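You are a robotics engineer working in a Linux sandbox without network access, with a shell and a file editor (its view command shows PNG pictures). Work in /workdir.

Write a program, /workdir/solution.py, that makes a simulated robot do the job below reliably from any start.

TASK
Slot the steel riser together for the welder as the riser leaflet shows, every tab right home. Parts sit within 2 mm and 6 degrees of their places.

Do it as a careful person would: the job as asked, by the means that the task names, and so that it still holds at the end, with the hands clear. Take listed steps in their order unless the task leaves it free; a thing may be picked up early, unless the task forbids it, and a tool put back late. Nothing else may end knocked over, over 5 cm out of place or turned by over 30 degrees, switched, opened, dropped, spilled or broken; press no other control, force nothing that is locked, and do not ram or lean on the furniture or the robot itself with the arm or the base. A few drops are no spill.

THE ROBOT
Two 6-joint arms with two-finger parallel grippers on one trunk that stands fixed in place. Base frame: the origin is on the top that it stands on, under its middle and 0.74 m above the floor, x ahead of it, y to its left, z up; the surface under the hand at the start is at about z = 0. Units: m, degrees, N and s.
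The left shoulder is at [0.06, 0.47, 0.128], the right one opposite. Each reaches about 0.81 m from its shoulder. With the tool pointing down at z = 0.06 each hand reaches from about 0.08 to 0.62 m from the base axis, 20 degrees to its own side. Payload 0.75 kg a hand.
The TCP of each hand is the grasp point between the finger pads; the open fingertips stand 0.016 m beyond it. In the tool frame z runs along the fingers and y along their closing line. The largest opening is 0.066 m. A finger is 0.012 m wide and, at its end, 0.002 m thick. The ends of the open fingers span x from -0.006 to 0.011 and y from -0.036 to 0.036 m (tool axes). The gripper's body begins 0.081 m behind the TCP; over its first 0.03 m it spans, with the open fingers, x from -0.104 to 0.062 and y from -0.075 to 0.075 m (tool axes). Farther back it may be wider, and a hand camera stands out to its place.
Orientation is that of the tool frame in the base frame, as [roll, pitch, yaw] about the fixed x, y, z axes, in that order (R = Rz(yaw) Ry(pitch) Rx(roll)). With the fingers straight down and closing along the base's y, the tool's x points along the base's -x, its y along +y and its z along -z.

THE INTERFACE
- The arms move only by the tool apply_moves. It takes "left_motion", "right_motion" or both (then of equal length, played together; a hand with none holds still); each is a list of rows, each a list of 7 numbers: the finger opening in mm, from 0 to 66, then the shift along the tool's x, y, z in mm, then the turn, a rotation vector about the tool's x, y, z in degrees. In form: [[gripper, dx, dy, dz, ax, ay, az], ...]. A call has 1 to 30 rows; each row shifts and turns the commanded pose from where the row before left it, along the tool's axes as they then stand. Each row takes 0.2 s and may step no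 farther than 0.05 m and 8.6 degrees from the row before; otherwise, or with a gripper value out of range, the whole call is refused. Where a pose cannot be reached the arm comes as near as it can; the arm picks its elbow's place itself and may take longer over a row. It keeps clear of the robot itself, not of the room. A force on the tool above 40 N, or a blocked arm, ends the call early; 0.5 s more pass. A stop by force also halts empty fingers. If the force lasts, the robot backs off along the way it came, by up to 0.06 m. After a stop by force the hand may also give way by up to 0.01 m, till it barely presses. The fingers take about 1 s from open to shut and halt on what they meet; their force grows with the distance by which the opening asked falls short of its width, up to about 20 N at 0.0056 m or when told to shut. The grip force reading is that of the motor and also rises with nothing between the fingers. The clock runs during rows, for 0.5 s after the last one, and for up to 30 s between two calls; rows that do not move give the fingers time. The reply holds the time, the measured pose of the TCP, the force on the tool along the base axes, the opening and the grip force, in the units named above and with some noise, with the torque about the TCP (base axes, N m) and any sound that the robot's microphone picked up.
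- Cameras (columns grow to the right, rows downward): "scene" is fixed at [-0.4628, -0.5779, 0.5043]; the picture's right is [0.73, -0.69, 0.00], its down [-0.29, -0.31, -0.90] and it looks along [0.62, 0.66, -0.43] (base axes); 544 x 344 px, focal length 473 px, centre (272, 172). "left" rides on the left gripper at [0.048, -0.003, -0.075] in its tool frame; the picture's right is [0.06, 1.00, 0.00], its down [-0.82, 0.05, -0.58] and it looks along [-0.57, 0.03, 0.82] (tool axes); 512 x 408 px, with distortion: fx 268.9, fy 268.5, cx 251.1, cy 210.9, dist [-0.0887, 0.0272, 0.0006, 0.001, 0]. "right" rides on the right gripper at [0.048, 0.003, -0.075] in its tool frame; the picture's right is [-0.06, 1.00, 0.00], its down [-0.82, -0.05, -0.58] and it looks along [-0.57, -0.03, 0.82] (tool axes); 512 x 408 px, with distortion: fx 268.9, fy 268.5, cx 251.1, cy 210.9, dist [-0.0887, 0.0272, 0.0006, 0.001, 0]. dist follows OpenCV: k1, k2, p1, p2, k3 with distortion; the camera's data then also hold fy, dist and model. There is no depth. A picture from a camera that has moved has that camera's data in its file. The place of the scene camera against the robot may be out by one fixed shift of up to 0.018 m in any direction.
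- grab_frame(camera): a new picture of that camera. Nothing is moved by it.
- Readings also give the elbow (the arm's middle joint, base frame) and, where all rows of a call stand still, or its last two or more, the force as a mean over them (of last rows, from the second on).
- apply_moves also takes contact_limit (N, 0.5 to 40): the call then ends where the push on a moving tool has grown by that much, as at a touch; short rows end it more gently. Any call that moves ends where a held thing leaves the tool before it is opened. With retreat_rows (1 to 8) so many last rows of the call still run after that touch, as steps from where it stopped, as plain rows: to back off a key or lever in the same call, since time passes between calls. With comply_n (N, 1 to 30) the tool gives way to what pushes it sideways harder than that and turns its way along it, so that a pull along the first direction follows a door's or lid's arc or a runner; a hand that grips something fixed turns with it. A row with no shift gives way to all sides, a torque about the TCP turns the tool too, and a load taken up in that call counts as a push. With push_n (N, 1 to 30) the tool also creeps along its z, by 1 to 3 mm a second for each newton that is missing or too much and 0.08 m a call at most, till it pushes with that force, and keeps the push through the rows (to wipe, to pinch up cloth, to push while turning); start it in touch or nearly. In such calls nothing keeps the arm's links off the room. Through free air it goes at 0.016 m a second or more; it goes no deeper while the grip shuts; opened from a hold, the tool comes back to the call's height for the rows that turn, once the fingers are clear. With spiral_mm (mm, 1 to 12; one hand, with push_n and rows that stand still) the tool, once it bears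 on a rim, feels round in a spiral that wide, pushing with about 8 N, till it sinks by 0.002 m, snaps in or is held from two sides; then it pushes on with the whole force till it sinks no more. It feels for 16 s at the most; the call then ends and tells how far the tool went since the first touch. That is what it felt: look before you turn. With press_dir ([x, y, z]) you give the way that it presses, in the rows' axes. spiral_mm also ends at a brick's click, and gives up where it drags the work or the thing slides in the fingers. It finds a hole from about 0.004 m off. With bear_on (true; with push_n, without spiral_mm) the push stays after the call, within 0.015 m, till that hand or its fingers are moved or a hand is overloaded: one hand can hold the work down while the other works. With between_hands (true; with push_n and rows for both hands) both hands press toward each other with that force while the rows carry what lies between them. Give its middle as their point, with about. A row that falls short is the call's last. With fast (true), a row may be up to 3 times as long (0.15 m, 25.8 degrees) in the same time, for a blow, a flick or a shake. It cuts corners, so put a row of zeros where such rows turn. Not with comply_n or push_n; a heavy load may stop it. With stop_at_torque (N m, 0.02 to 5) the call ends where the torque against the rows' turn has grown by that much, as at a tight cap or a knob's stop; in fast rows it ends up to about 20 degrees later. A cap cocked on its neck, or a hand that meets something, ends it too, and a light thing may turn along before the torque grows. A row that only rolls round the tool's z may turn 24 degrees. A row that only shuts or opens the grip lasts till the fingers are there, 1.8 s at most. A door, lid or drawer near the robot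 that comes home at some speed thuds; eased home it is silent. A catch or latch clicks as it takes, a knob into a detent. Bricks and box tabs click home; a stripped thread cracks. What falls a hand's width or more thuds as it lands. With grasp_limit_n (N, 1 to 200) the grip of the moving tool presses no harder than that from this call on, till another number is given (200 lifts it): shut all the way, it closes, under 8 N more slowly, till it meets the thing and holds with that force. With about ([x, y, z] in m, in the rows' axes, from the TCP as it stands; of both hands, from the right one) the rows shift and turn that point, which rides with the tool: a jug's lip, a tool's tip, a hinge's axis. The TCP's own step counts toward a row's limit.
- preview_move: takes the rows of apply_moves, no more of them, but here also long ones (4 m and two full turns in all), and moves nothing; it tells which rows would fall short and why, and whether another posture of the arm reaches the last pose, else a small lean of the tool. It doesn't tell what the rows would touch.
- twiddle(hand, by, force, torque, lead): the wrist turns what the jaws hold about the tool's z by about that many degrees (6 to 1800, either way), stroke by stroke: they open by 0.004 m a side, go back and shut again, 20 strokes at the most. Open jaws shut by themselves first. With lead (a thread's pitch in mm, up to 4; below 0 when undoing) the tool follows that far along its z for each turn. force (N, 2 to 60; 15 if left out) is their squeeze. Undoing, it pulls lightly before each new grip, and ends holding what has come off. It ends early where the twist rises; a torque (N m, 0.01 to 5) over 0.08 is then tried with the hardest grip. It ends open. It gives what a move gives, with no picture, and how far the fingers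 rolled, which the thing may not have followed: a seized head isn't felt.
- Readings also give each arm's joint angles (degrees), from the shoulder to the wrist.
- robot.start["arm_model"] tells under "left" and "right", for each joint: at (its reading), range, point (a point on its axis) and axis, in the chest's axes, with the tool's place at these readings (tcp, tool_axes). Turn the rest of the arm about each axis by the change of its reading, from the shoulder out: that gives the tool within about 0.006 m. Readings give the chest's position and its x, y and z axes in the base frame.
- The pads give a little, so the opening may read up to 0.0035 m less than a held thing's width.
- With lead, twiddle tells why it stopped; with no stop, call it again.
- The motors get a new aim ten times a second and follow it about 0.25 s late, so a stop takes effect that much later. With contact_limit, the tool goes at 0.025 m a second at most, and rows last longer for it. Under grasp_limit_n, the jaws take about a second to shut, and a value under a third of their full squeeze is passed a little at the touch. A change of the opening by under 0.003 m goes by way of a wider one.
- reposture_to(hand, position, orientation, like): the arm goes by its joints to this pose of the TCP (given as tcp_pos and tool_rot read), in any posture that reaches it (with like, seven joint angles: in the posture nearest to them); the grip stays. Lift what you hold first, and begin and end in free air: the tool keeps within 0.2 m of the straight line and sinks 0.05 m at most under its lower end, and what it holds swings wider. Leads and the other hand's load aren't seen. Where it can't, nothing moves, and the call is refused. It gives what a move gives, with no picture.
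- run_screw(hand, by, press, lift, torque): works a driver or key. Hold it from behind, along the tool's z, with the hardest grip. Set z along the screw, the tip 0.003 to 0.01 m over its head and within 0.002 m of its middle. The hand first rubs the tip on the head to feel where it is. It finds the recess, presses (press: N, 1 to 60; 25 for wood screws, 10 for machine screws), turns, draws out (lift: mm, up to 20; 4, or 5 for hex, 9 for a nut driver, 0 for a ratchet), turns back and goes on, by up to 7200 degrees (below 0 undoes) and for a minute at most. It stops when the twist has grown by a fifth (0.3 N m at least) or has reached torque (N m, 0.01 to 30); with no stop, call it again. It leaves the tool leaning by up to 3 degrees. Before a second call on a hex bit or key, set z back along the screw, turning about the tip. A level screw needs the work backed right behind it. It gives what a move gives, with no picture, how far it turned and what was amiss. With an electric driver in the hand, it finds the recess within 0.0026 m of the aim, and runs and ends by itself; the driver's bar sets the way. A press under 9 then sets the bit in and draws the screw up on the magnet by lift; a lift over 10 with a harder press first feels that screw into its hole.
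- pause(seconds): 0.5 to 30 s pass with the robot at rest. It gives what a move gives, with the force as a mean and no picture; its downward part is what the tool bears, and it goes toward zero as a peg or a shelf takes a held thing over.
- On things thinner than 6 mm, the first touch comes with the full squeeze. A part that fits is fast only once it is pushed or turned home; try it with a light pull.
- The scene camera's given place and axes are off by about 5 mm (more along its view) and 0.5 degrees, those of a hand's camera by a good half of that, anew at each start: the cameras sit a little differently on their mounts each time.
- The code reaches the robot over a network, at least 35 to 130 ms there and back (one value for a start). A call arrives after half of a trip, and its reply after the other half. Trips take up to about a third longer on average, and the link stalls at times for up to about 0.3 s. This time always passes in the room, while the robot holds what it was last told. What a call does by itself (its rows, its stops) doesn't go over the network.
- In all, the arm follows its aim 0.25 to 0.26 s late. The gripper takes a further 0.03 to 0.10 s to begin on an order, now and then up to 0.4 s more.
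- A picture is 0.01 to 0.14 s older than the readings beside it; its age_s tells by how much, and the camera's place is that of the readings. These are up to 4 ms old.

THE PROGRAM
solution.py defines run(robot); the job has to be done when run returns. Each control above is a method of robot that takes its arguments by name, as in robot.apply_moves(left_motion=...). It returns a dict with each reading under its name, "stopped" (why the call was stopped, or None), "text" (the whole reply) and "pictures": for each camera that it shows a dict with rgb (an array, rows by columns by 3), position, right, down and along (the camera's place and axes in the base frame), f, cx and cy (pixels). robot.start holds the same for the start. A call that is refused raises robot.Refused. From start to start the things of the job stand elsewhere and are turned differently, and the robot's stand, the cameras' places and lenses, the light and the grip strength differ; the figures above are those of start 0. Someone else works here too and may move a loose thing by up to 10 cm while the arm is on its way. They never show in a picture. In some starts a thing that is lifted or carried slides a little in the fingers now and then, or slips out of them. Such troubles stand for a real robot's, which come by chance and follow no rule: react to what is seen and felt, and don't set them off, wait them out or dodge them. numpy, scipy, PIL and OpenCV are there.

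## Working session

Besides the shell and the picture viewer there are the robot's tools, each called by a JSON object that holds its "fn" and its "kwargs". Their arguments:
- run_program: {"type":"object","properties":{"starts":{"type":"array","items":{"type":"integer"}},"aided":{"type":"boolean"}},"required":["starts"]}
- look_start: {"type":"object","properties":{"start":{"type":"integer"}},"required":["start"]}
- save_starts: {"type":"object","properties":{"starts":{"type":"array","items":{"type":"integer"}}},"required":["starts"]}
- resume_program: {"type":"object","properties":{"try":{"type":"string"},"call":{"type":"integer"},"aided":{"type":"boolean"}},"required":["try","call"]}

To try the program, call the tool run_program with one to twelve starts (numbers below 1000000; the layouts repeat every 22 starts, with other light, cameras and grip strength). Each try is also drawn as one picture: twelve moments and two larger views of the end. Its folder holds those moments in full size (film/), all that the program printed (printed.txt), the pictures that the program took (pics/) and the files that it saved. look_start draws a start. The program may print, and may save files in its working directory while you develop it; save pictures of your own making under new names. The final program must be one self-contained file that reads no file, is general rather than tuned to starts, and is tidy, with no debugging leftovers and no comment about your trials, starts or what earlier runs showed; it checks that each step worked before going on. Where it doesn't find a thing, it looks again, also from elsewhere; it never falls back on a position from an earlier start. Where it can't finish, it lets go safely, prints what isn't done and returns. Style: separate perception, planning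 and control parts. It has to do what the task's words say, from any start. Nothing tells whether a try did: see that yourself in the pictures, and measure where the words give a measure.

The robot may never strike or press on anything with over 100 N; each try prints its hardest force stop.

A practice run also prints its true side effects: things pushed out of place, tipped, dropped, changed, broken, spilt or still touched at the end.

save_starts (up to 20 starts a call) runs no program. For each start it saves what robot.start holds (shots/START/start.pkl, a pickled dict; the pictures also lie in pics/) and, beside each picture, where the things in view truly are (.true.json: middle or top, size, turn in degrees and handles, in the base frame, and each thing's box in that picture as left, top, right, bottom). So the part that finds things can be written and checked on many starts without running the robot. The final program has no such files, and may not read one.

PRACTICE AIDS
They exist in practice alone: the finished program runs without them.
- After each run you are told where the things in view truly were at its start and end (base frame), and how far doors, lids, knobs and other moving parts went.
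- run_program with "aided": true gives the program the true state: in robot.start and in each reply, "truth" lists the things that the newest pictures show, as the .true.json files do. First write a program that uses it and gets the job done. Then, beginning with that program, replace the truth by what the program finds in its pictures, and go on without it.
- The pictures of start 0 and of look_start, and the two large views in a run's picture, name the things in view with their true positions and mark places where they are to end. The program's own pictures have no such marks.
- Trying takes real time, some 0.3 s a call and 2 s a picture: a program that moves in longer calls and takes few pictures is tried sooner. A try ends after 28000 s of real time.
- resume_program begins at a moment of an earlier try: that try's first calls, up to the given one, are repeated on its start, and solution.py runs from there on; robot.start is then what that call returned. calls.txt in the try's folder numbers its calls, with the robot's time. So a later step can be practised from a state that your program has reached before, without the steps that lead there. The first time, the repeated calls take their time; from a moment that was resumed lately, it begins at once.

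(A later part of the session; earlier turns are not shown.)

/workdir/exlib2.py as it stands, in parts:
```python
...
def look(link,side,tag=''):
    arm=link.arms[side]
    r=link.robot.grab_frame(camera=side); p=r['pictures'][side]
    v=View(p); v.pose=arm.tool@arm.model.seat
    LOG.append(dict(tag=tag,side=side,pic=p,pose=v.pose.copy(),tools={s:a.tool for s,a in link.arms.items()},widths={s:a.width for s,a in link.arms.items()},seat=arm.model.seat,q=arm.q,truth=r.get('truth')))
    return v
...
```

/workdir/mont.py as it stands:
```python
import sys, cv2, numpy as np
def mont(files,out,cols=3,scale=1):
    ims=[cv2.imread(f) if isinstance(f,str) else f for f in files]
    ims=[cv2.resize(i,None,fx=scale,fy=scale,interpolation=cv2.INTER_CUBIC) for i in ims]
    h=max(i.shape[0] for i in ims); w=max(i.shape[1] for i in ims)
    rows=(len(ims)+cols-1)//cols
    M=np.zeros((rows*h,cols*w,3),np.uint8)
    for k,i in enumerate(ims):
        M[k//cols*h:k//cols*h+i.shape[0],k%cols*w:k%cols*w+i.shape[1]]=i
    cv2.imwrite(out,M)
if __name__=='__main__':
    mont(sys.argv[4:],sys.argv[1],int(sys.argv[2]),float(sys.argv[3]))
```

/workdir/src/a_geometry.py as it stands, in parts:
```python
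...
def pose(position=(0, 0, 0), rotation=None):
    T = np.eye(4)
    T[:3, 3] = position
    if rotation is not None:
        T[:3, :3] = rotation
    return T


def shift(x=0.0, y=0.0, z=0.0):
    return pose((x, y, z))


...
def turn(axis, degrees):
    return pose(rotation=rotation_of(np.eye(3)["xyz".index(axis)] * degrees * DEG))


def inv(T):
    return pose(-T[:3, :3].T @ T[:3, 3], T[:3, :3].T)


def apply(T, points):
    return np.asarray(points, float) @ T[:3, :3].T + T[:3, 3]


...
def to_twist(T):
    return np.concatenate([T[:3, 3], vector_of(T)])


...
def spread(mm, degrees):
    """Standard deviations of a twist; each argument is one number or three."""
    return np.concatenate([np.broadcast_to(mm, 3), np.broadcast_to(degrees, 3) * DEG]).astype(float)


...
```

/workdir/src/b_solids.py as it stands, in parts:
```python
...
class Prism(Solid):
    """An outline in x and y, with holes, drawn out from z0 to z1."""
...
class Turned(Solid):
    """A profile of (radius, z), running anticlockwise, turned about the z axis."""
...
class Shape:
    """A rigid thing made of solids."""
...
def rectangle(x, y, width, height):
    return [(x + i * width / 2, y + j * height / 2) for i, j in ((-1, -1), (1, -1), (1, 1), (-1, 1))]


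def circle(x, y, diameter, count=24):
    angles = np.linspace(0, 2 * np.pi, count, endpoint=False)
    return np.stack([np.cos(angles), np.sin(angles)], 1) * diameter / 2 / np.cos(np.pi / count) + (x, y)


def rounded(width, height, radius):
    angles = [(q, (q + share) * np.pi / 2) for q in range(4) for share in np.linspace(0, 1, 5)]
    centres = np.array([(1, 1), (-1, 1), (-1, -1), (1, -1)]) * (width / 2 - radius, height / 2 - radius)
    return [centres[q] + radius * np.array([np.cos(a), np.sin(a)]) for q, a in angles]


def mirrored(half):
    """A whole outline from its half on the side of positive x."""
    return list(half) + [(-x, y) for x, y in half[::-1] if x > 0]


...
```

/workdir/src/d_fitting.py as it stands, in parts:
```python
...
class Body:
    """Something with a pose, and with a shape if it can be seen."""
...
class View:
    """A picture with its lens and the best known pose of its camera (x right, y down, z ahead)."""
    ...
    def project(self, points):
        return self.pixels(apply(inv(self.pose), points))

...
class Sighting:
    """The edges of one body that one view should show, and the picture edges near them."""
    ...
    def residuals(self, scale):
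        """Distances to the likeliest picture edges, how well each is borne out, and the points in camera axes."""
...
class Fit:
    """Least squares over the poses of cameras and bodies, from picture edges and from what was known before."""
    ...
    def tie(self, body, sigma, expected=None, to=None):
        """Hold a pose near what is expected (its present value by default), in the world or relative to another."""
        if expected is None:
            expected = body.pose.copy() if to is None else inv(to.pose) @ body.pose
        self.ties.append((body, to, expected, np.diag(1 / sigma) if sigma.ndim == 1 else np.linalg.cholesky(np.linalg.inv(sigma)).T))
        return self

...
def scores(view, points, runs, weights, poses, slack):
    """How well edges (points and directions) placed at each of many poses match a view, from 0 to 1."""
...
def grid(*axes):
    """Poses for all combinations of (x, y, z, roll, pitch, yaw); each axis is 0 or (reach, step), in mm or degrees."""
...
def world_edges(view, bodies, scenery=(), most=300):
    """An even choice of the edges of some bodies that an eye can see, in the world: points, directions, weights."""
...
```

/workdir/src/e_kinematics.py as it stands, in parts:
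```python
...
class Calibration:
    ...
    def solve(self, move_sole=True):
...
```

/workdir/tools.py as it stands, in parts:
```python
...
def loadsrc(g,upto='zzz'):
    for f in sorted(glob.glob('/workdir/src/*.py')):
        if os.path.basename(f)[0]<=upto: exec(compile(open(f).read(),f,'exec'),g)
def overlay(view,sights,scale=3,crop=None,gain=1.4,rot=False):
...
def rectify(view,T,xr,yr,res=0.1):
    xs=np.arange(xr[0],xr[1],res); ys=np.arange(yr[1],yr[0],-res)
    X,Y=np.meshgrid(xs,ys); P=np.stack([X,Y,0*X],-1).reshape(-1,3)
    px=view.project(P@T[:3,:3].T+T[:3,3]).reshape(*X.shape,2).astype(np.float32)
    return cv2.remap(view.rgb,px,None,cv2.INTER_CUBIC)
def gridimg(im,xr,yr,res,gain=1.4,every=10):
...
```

View /workdir/v/a.png

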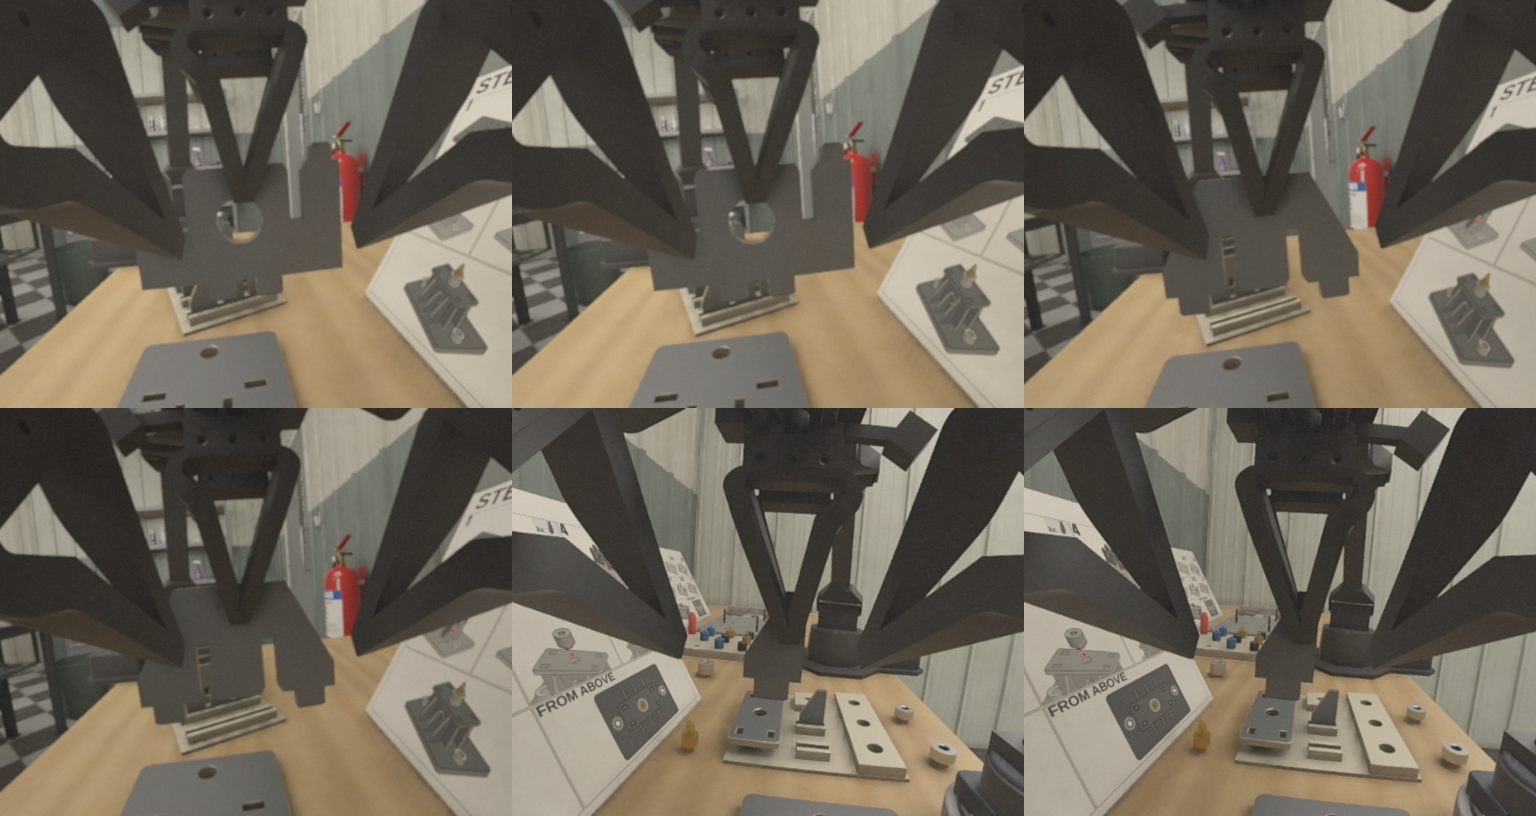

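View /workdir/v/b.png

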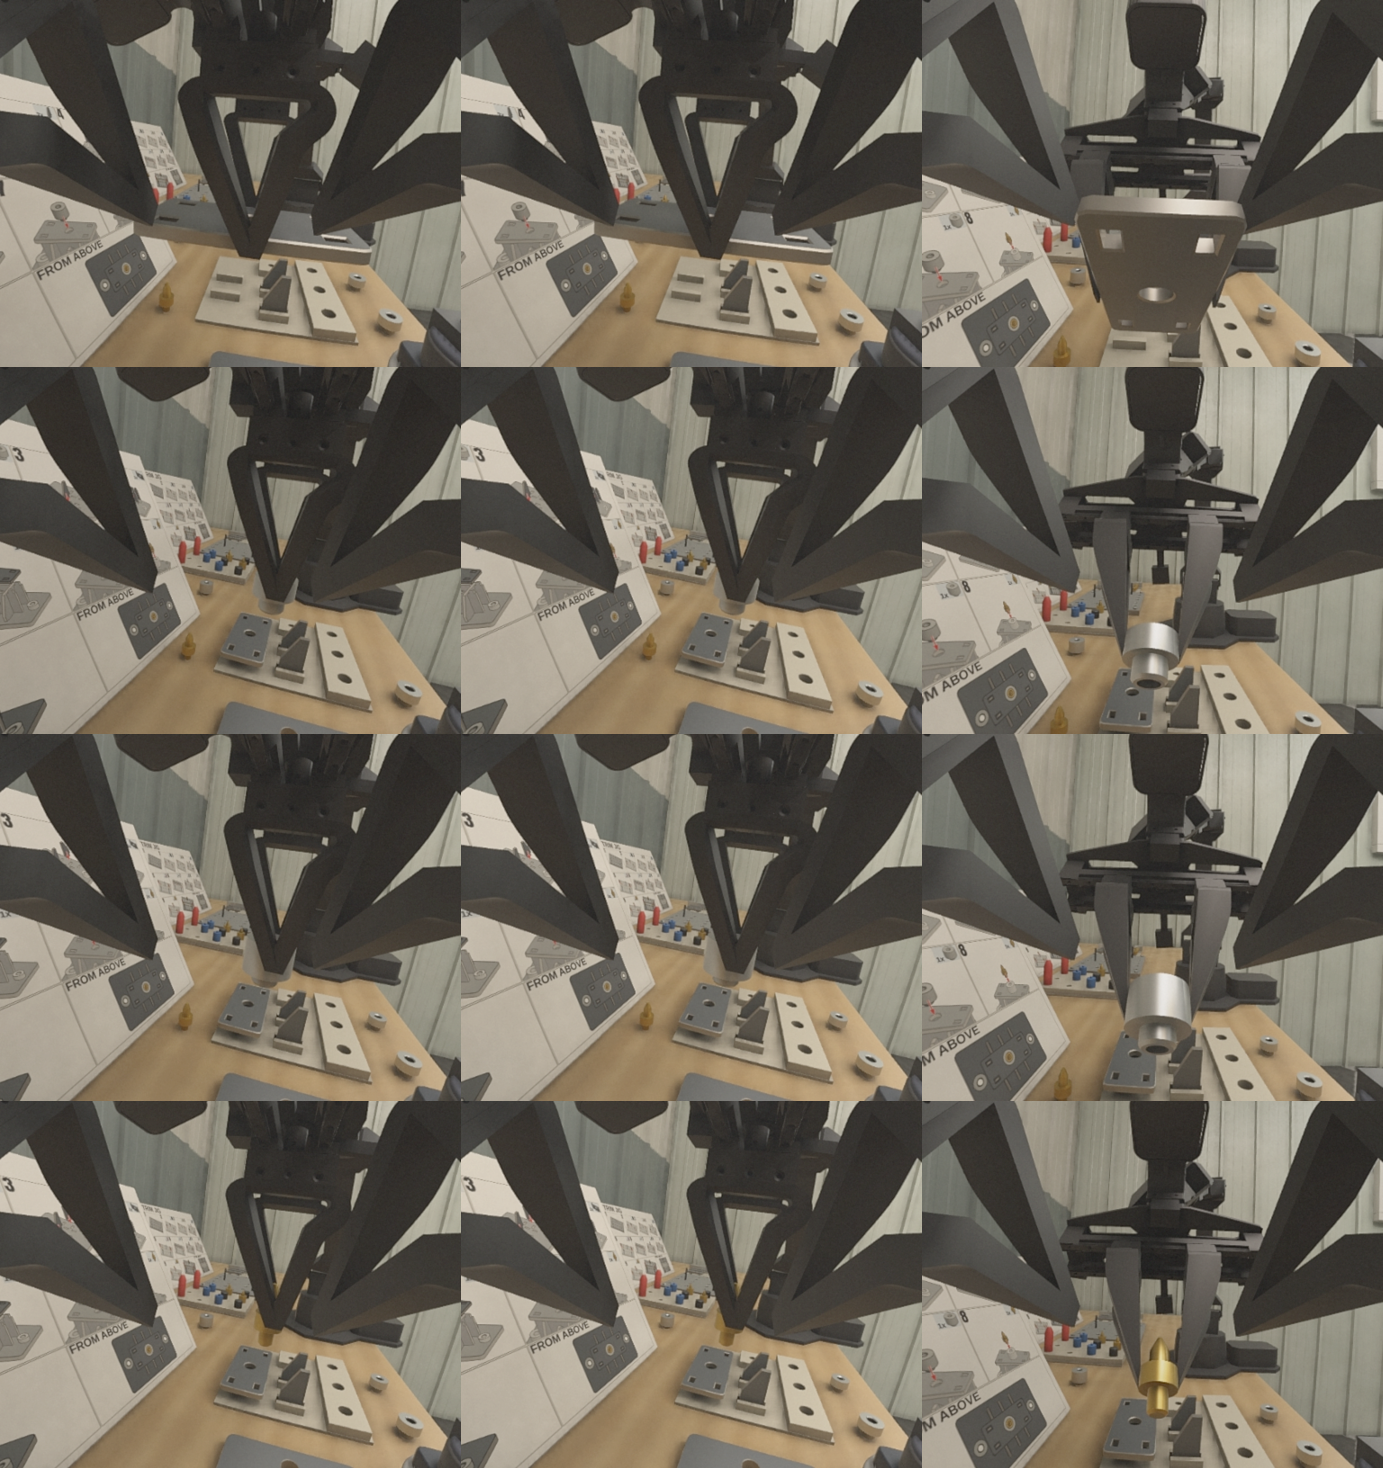

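```bash
cd /workdir; sed -n 55,66p runs/011_start0/calls.txt | cut -c1-330; python - <<'E'
from tools import *
loadsrc(globals(),'e')
L=pickle.load(open('runs/011_start0/log.pkl','rb'))
ims=[]
for name in ('cheek','web','gusset'):
    l=[l for l in L if l['tag']==name+'_show'][0]
    v=View(l['pic']); v.pose=l['pose']
    oth='left' if l['side']=='right' else 'right'
    T=l['tools'][oth]
    # plane: x right, z down
    sg=np.sign((inv(T)@v.pose)[1,3])
    F=T@shift(0,3*sg,0)@turn('x',-90)
    print(name,(inv(T)@v.pose)[:3,3])
    xr,yr=((-65,70),(-90,15)) if name!='gusset' else ((-30,30),(-65,15))
    res=0.14
    ims.append(gridimg(rectify(v,F,xr,yr,res),xr,yr,res,2.0))
mont(ims[:2],'v/a.png',2,1); cv2.imwrite('v/b.png',ims[2])
E
```

```text
55 69.1 s grab_frame
56 70.5 s apply_moves
57 71.5 s apply_moves
58 73.0 s apply_moves
59 73.0 s grab_frame
60 75.5 s apply_moves
61 79.3 s apply_moves
62 80.1 s apply_moves
63 80.2 s grab_frame
64 81.0 s apply_moves
65 81.8 s apply_moves
66 82.0 s grab_frame
cheek [   8.08 -138.45   -3.01]
web [   5.57 -139.55   -6.71]
gusset [  6.72 134.54 -17.52]
```

View /workdir/v/a.png

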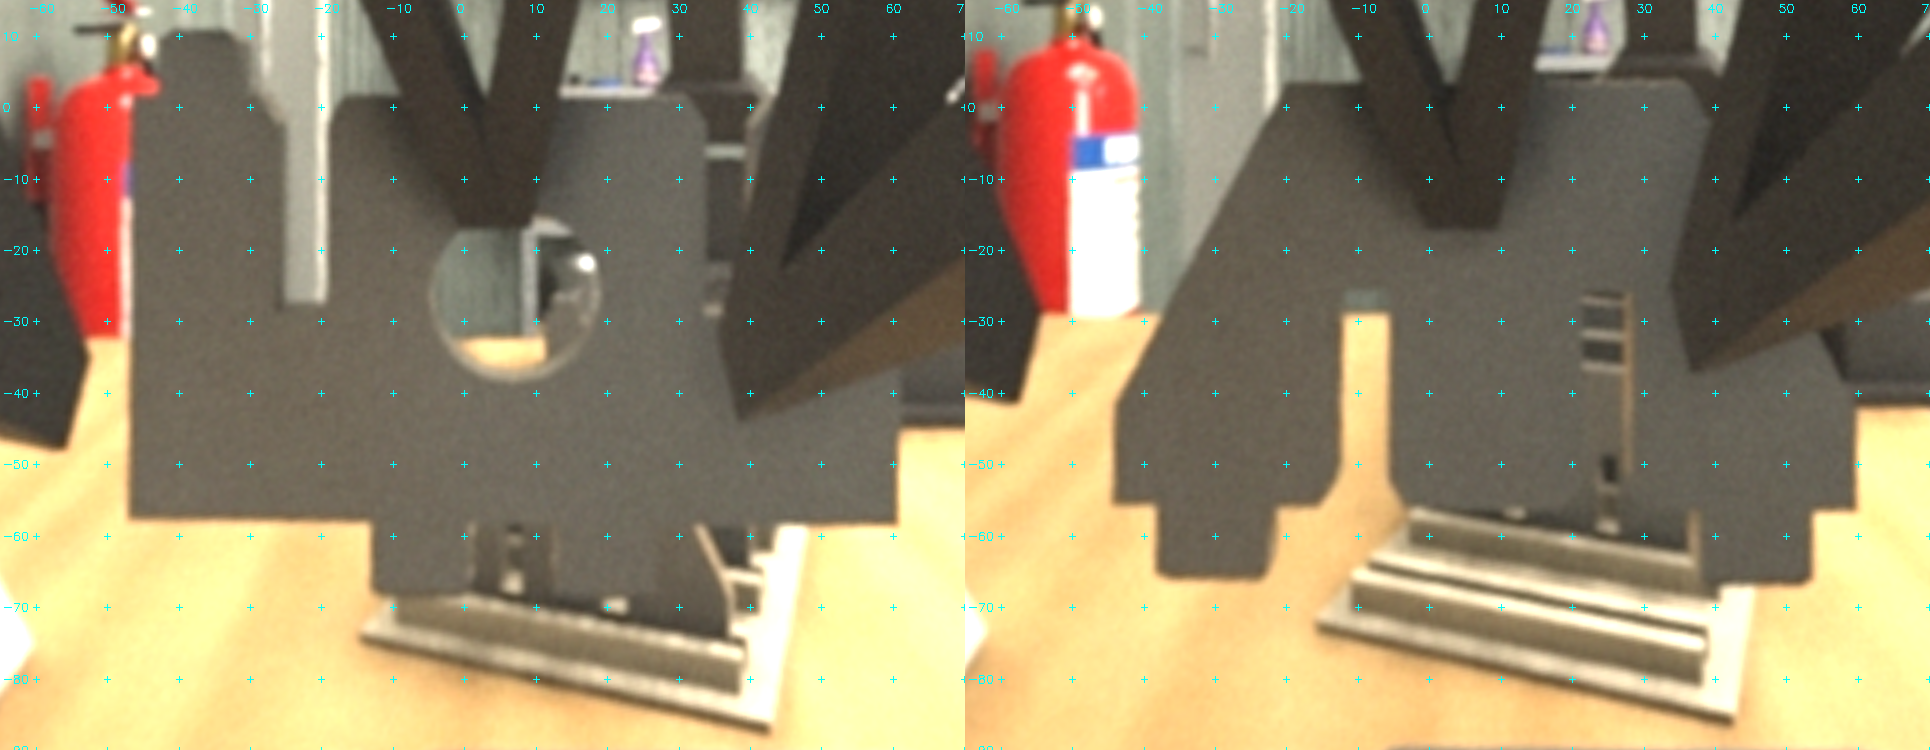

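View /workdir/v/b.png

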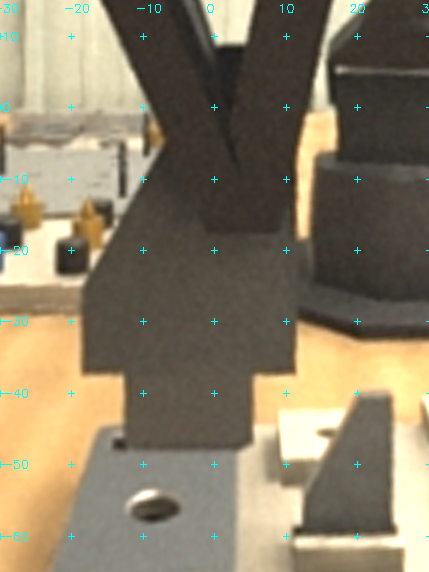

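```bash
cd /workdir; python - <<'E'
from tools import *
loadsrc(globals(),'e')
L=pickle.load(open('runs/011_start0/log.pkl','rb'))
ims=[]
for name in ('bush','boss','pilot'):
    l=[l for l in L if l['tag']==name+'_show'][2]
    px=View(l['pic']); px.pose=l['pose']
    oth='left' if l['side']=='right' else 'right'
    c=px.project(apply(l['tools'][oth],[(3,0,14)]))[0].astype(int)
    im=l['pic']['rgb'][c[1]-55:c[1]+55,c[0]-50:c[0]+50,::-1]
    ims.append(cv2.rotate(cv2.resize((255*(im/255.)**0.8).astype(np.uint8),None,fx=5,fy=5,interpolation=cv2.INTER_CUBIC),cv2.ROTATE_180))
mont(ims,'v/a.png',3,1)
ims=[cv2.rotate((255*(l['pic']['rgb'][:260,60:450,::-1]/255.)**0.7).astype(np.uint8),cv2.ROTATE_180) for n in ('_near','_at','_own') for l in L if l['tag'].endswith(n)]
ims=[ims[i+7*j] for i in range(7) for j in (0,2)]
mont(ims,'v/b.png',4,1)
E
```

```text
(no output)
```

View /workdir/v/a.png

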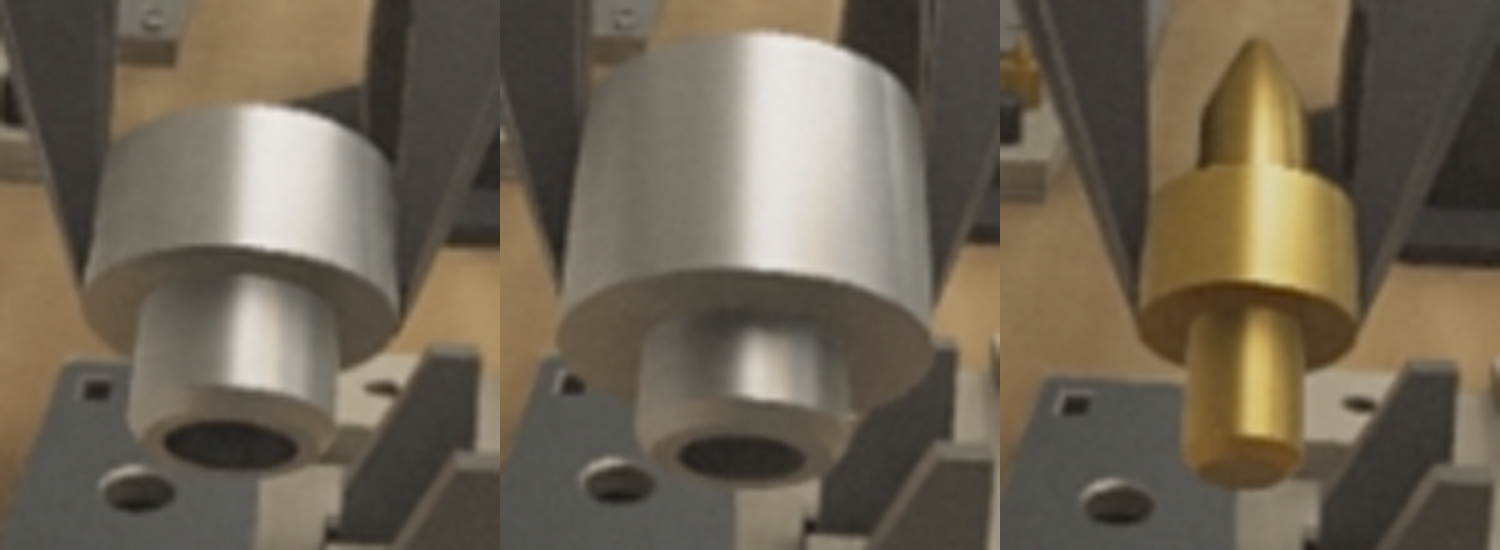

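View /workdir/v/b.png

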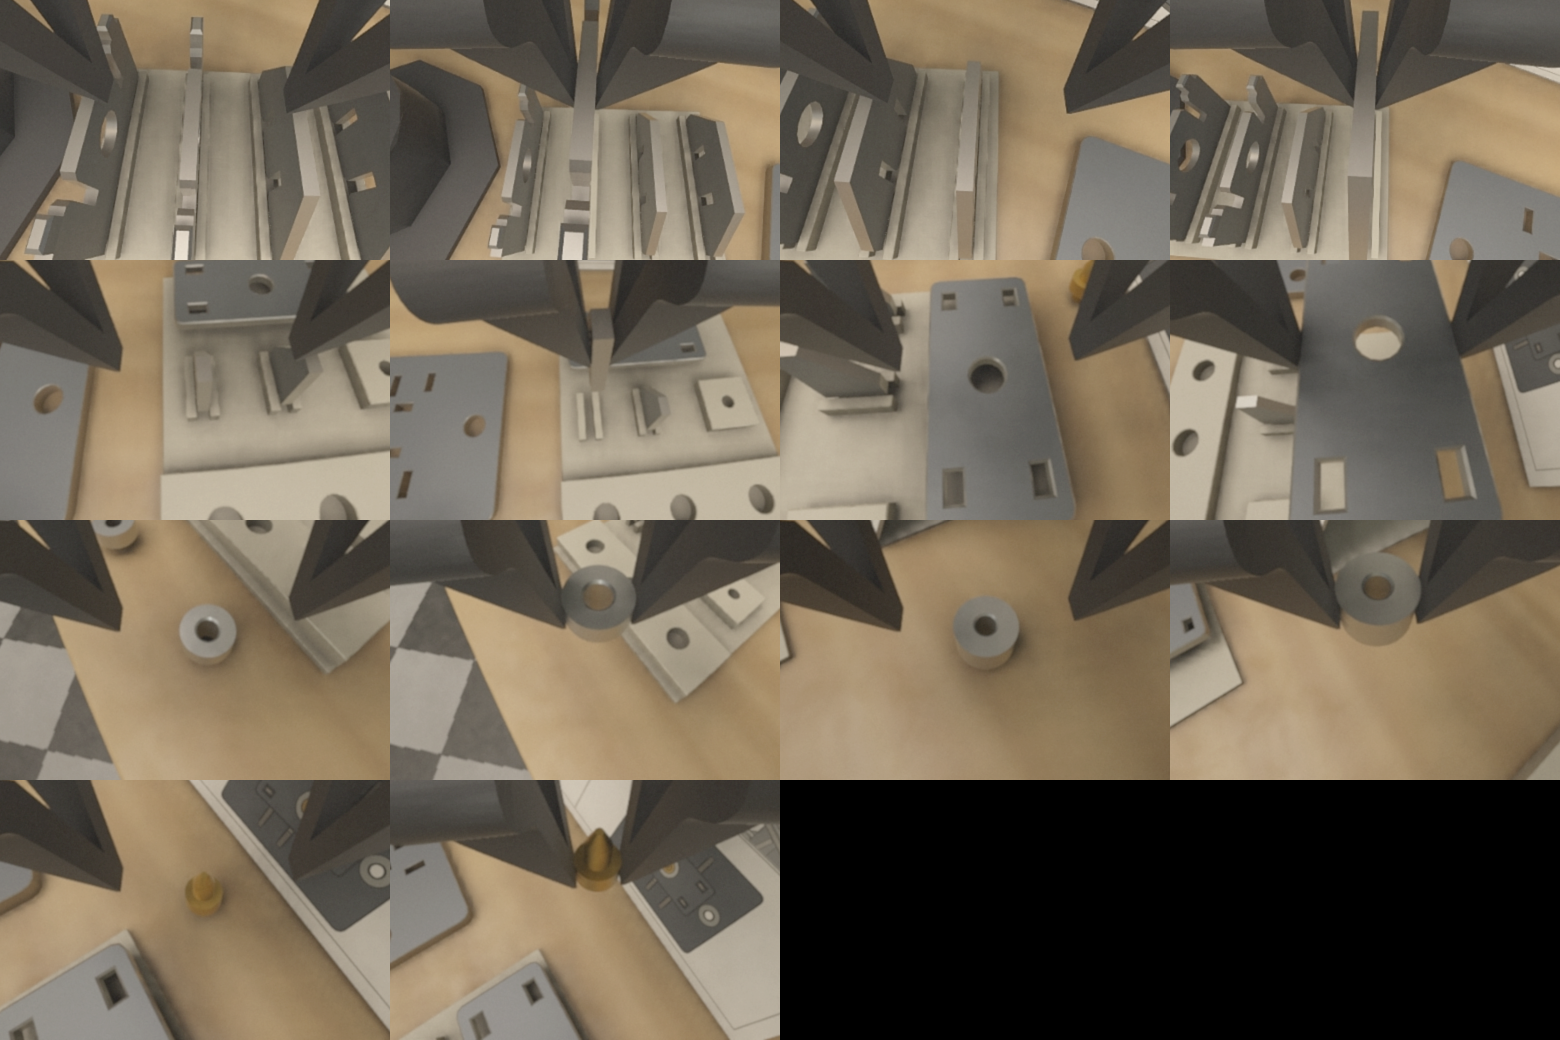

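```bash
cd /workdir; cat > m10.py <<'E'
from tools import *
loadsrc(globals(),'e')
L=pickle.load(open('runs/011_start0/log.pkl','rb'))
def bush(p): return Shape(Turned([(p['b'],-p['s']),(p['r']-p['c'],-p['s']),(p['r'],p['c']-p['s']),(p['r'],0),(p['R'],0),(p['R'],p['H']-p['s']),(p['b'],p['H']-p['s'])],step=1))
def pilot(p): return Shape(Turned([(0,-p['s']),(p['r']-p['c'],-p['s']),(p['r'],p['c']-p['s']),(p['r'],0),(p['R'],0),(p['R'],p['h']),(p['q'],p['h']),(p['q'],p['k']),(p['t'],p['H']-p['s']),(0,p['H']-p['s'])],step=1))
cfg={'bush':(bush,dict(b=5.1,s=11,r=8,c=1.5,R=13,H=22),27),'boss':(bush,dict(b=5.1,s=8,r=8,c=1.5,R=15,H=28),32),'pilot':(pilot,dict(s=13,r=4.5,c=1,R=9,h=9,q=4.5,k=17,t=1,H=39),32)}
ims=[]
for name,(make,p,z) in cfg.items():
    items=[]
    for tag,k in(('_show',2),('_own',0),('_at',0)):
        l=[l for l in L if l['tag']==name+tag][k]
        v=View(l['pic']); v.pose=l['pose']
        b=Body(name,make(p),l['tools']['right']@shift(3,0,z-p['s'])@turn('y',180))
        pts,al,w=world_edges(v,[b],most=200)
        G=b.pose@grid((6,.7),(6,.7),(3,1),0,0,0)@inv(b.pose)
        b.pose=G[scores(v,pts,al,w,G,2).argmax()]@b.pose
        items.append((v,b,b.pose.copy()))
    def value(p):
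        sh=make(p); tot=0
        for v,b,T in items:
            b.shape=sh
            f=Fit([b]).look(v,[b]).tie(b,spread(2,3),T).solve((2,))
            s=f.sightings[0]; tot+=np.average(s.residuals(0.6)[1],weights=s.weight)*(2 if v is items[0][0] else 1)
        return tot
    value(p); best=value(p)
    for step in (0.8,0.4,0.2):
        for k in p:
            if k in('R','H'): continue
            for sg in(1,-1):
                while True:
                    q=dict(p); q[k]+=sg*step
                    if q[k]<0.2: break
                    val=value(q)
                    if val>best+1e-3: best,p=val,q
                    else: break
    print(name,{k:round(x,1) for k,x in p.items()},best); value(p)
    for v,b,T in items:
        ims.append(overlay(v,[Sighting(v,b,[])],5,'auto',1.3,True)); print(to_twist(inv(T)@b.pose)/spread(1,1))
mont(ims,'v/a.png',3,0.8)
E
time python m10.py
```

```text
bush {'b': 4.9, 's': 9.8, 'r': 8.2, 'c': 1.5, 'R': 13, 'H': 22} 2.877699432974184
[-0.01 -0.06 -0.87 -0.1   0.28 -0.04]
[ 0.48  0.01 -1.59 -0.41 -0.31 -0.03]
[ 0.84 -0.23 -2.06  0.13 -0.57 -0.04]
boss {'b': 4.5, 's': 8, 'r': 8.2, 'c': 1.5, 'R': 15, 'H': 28} 2.7777163860869027
[-0.2  -0.28  0.22  0.49  0.14  0.09]
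[-0.17  0.32  1.21  0.54 -0.28 -0.  ]
[ 0.36 -0.34 -0.25  0.41 -0.32 -0.05]
pilot {'s': 11.8, 'r': 3.1, 'c': 1.4, 'R': 9, 'h': 9.8, 'q': 5.3, 'k': 17.6, 't': 1.8, 'H': 39} 2.509506474332348
[-2.51  0.16  0.9   0.31  0.43  2.58]
[ 0.34  0.23 -1.86  0.62  0.51  0.03]
[ 1.01  0.05 -3.3  -0.23 -1.01  0.02]
real	0m5.840s
user	0m5.750s
sys	0m0.260s
```

View /workdir/v/a.png

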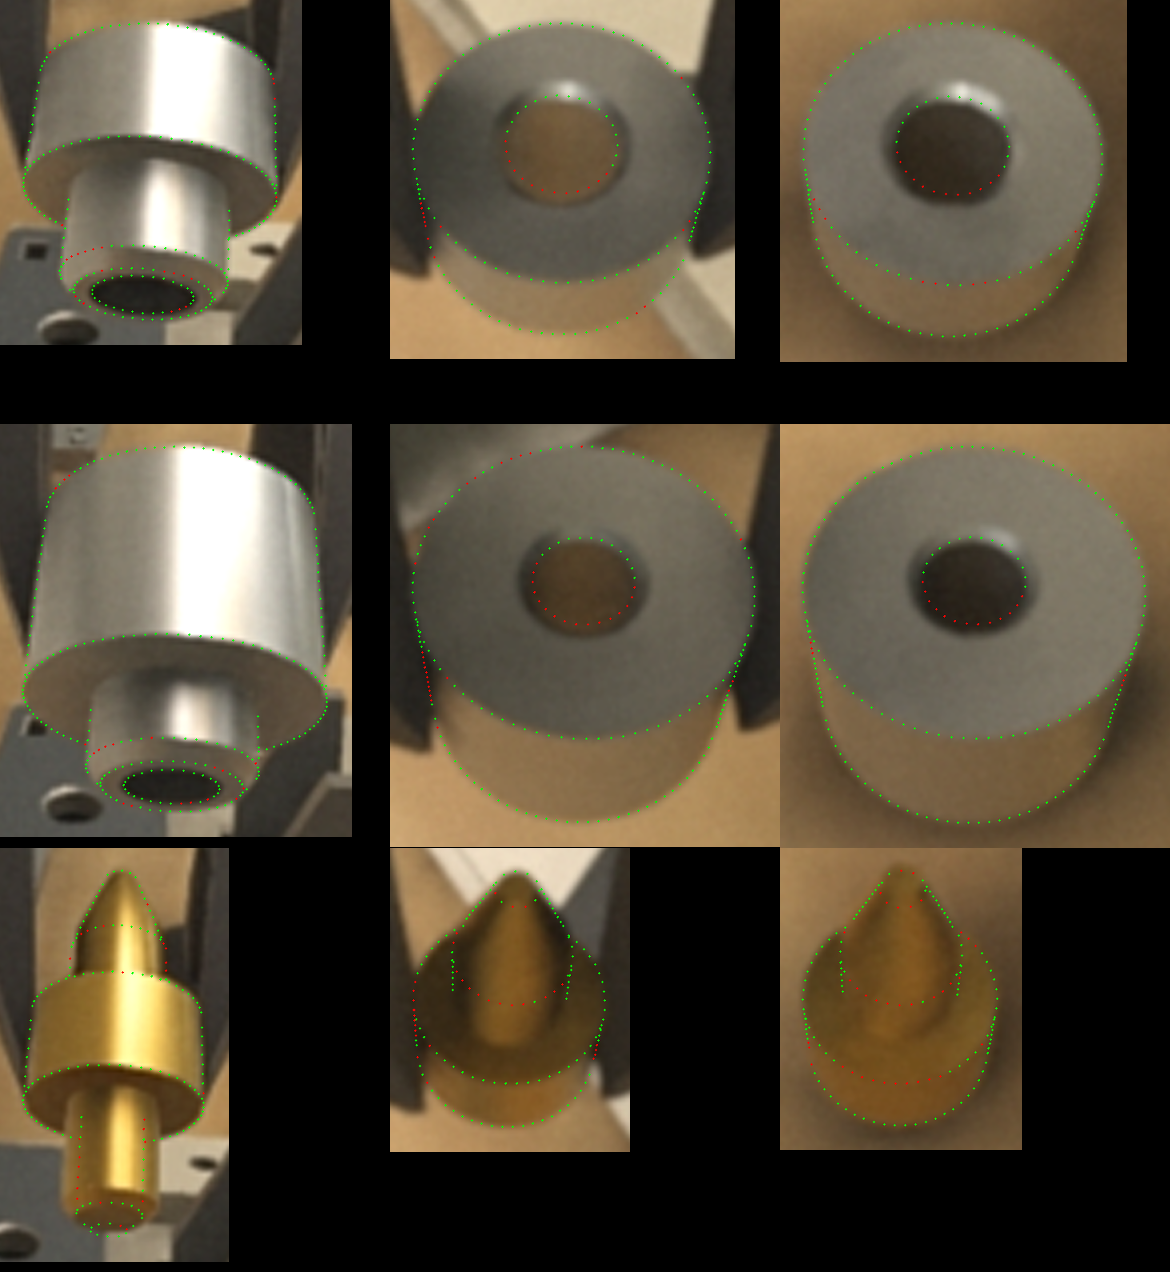

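```bash
cd /workdir; cat > m11.py <<'E'
from tools import *
loadsrc(globals(),'e')
L=pickle.load(open('runs/011_start0/log.pkl','rb'))
def bush(p): return Shape(Turned([(p['b'],-p['s']),(p['r']-p['c'],-p['s']),(p['r'],p['c']-p['s']),(p['r'],0),(p['R'],0),(p['R'],p['H']-p['s']),(p['b']+p['e'],p['H']-p['s']),(p['b'],p['H']-p['s']-p['e'])],step=1))
def pilot(p): return Shape(Turned([(0,-p['s']),(p['r']-p['c'],-p['s']),(p['r'],p['c']-p['s']),(p['r'],0),(p['R'],0),(p['R'],p['h']),(p['q'],p['h']),(p['q'],p['k']),(p['t'],p['H']-p['s']),(0,p['H']-p['s'])],step=1))
ST=turn('x',90)
def tab(x,w,p): return [(x-w/2,0),(x-w/2,-p['t']+p['c']),(x-w/2+p['c'],-p['t']),(x+w/2-p['c'],-p['t']),(x+w/2,-p['t']+p['c']),(x+w/2,0)]
def cheek(p): return Shape(Prism(mirrored(tab(13,14,p)+[(54,0),(54,p['h']),(p['tx']+p['tw'],p['h']),(p['tx']+p['tw'],p['T']-p['tc']),(p['tx']+p['tw']-p['tc'],p['T']),(p['tx']-p['tw']+p['tc'],p['T']),(p['tx']-p['tw'],p['T']-p['tc']),(p['tx']-p['tw'],p['h']),(30+p['l']+p['a'],p['h']),(30+p['l'],p['h']-p['b']),(30+p['l'],p['d']),(30-p['l'],p['d']),(30-p['l'],p['h']-p['b']),(30-p['l']-p['a'],p['h'])]),-3,3,[circle(0,p['wz'],p['wd'])],ST,1.2))
def web(p): return Shape(Prism(mirrored([(17-p['l']-p['a'],0),(17-p['l'],p['b']),(17-p['l'],p['d']),(17+p['l'],p['d']),(17+p['l'],p['b']),(17+p['l']+p['a'],0)]+tab(38,16,p)+[(52,0),(52,p['v']),(p['f'],p['h'])]),-3,3,[],ST,1.2))
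def gusset(p): return Shape(Prism([(-15,0)]+tab(0,18,p)+[(15,0),(15,p['v']),(-15+p['f'],p['h']),(-15,p['h'])],-3,3,[],ST,1))
def top(p): return Shape(Prism(rounded(120,56,p['r']),0,8,[rectangle(x*p['x'],y*17,p['w'],p['v']) for x in(-1,1) for y in(-1,1)]+[circle(0,0,p['d'])],step=1.2))
cfg={'bush':(bush,dict(b=5.1,s=10,r=8,c=1.5,R=13,H=22,e=1),17,2),'boss':(bush,dict(b=4.8,s=8,r=8,c=1.5,R=15,H=28,e=1),24,2),'pilot':(pilot,dict(s=12,r=4.4,c=1,R=9,h=10,q=5,k=18,t=1,H=39),20,2),
 'cheek':(cheek,dict(t=10.5,c=1,h=60,T=69,tx=43,tw=6,tc=1.5,l=3.65,a=2.5,b=4,d=30,wz=32,wd=24),58,0),'web':(web,dict(t=10.5,c=1,l=3.65,a=2.5,b=5,d=30.5,v=14,f=28,h=60),57,0),
 'gusset':(gusset,dict(t=10.5,c=1,v=12,f=10,h=46),38,0),'top':(top,dict(r=6,x=43,w=13.3,v=7.3,d=17.2),16,2)}
ims=[]
for name,(make,p,z,ks) in cfg.items():
    if name not in sys.argv: continue
    items=[]
    A='left' if name in('cheek','web') else 'right'
    for tag,k in(('_show',ks),('_own',0),('_near',0)):
        l=[l for l in L if l['tag']==name+tag][k]
        v=View(l['pic']); v.pose=l['pose']
        dark=cv2.GaussianBlur(v.rgb.mean(2),(0,0),1)
        T=l['tools'][A]@shift(3 if name!='gusset' else -3,0,z+(35 if tag=='_near' else 0))@turn('y',180)
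        b=Body(name,make(p),T)
        pts,al,w=world_edges(v,[b],most=200)
        G=b.pose@grid((6,1),(6,1),(3,1),0,0,(2,1))@inv(b.pose)
        b.pose=G[scores(v,pts,al,w,G,2).argmax()]@b.pose
        items.append((v,b,b.pose.copy()))
    def value(p):
        sh=make(p); tot=0
        for v,b,T in items:
            b.shape=sh
            f=Fit([b]).look(v,[b]).tie(b,spread(2,3),T).solve((2,))
            s=f.sightings[0]; tot+=np.average(s.residuals(0.6)[1],weights=s.weight)*(2 if v is items[0][0] else 1)
        return tot
    value(p); best=value(p)
    for step in (0.5,0.25):
        for k in p:
            if k in('R','H'): continue
            for sg in(1,-1):
                while True:
                    q=dict(p); q[k]+=sg*step
                    if q[k]<0.2: break
                    val=value(q)
                    if val>best+1e-3: best,p=val,q
                    else: break
    print(name,{k:round(x,1) for k,x in p.items()},best); value(p)
    for v,b,T in items:
        ims.append(overlay(v,[Sighting(v,b,[])],3,'auto',1.6,True))
mont(ims,'v/a.png',3,0.8)
E
python m11.py bush boss pilot; python m11.py cheek web gusset top
```

```text
bush {'b': 5.1, 's': 10, 'r': 8.2, 'c': 1.5, 'R': 13, 'H': 22, 'e': 1} 2.984558386163296
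boss {'b': 4.8, 's': 8, 'r': 8.2, 'c': 1.5, 'R': 15, 'H': 28, 'e': 1} 2.817778990102947
pilot {'s': 11.0, 'r': 4.7, 'c': 1.2, 'R': 9, 'h': 10, 'q': 5, 'k': 19.0, 't': 1.5, 'H': 39} 2.7235974964150484
cheek {'t': 10.5, 'c': 1.5, 'h': 60, 'T': 69, 'tx': 43, 'tw': 6, 'tc': 1.5, 'l': 3.6, 'a': 2.5, 'b': 4, 'd': 30, 'wz': 32, 'wd': 24} 2.534352943799939
web {'t': 10.5, 'c': 1.5, 'l': 3.6, 'a': 2.5, 'b': 5, 'd': 30.5, 'v': 14, 'f': 28, 'h': 60} 2.599859500722406
gusset {'t': 10.2, 'c': 1.2, 'v': 12, 'f': 11.0, 'h': 46} 2.6064020751955446
top {'r': 5.5, 'x': 45.0, 'w': 12.8, 'v': 7.3, 'd': 18.2} 2.401751983992788
```

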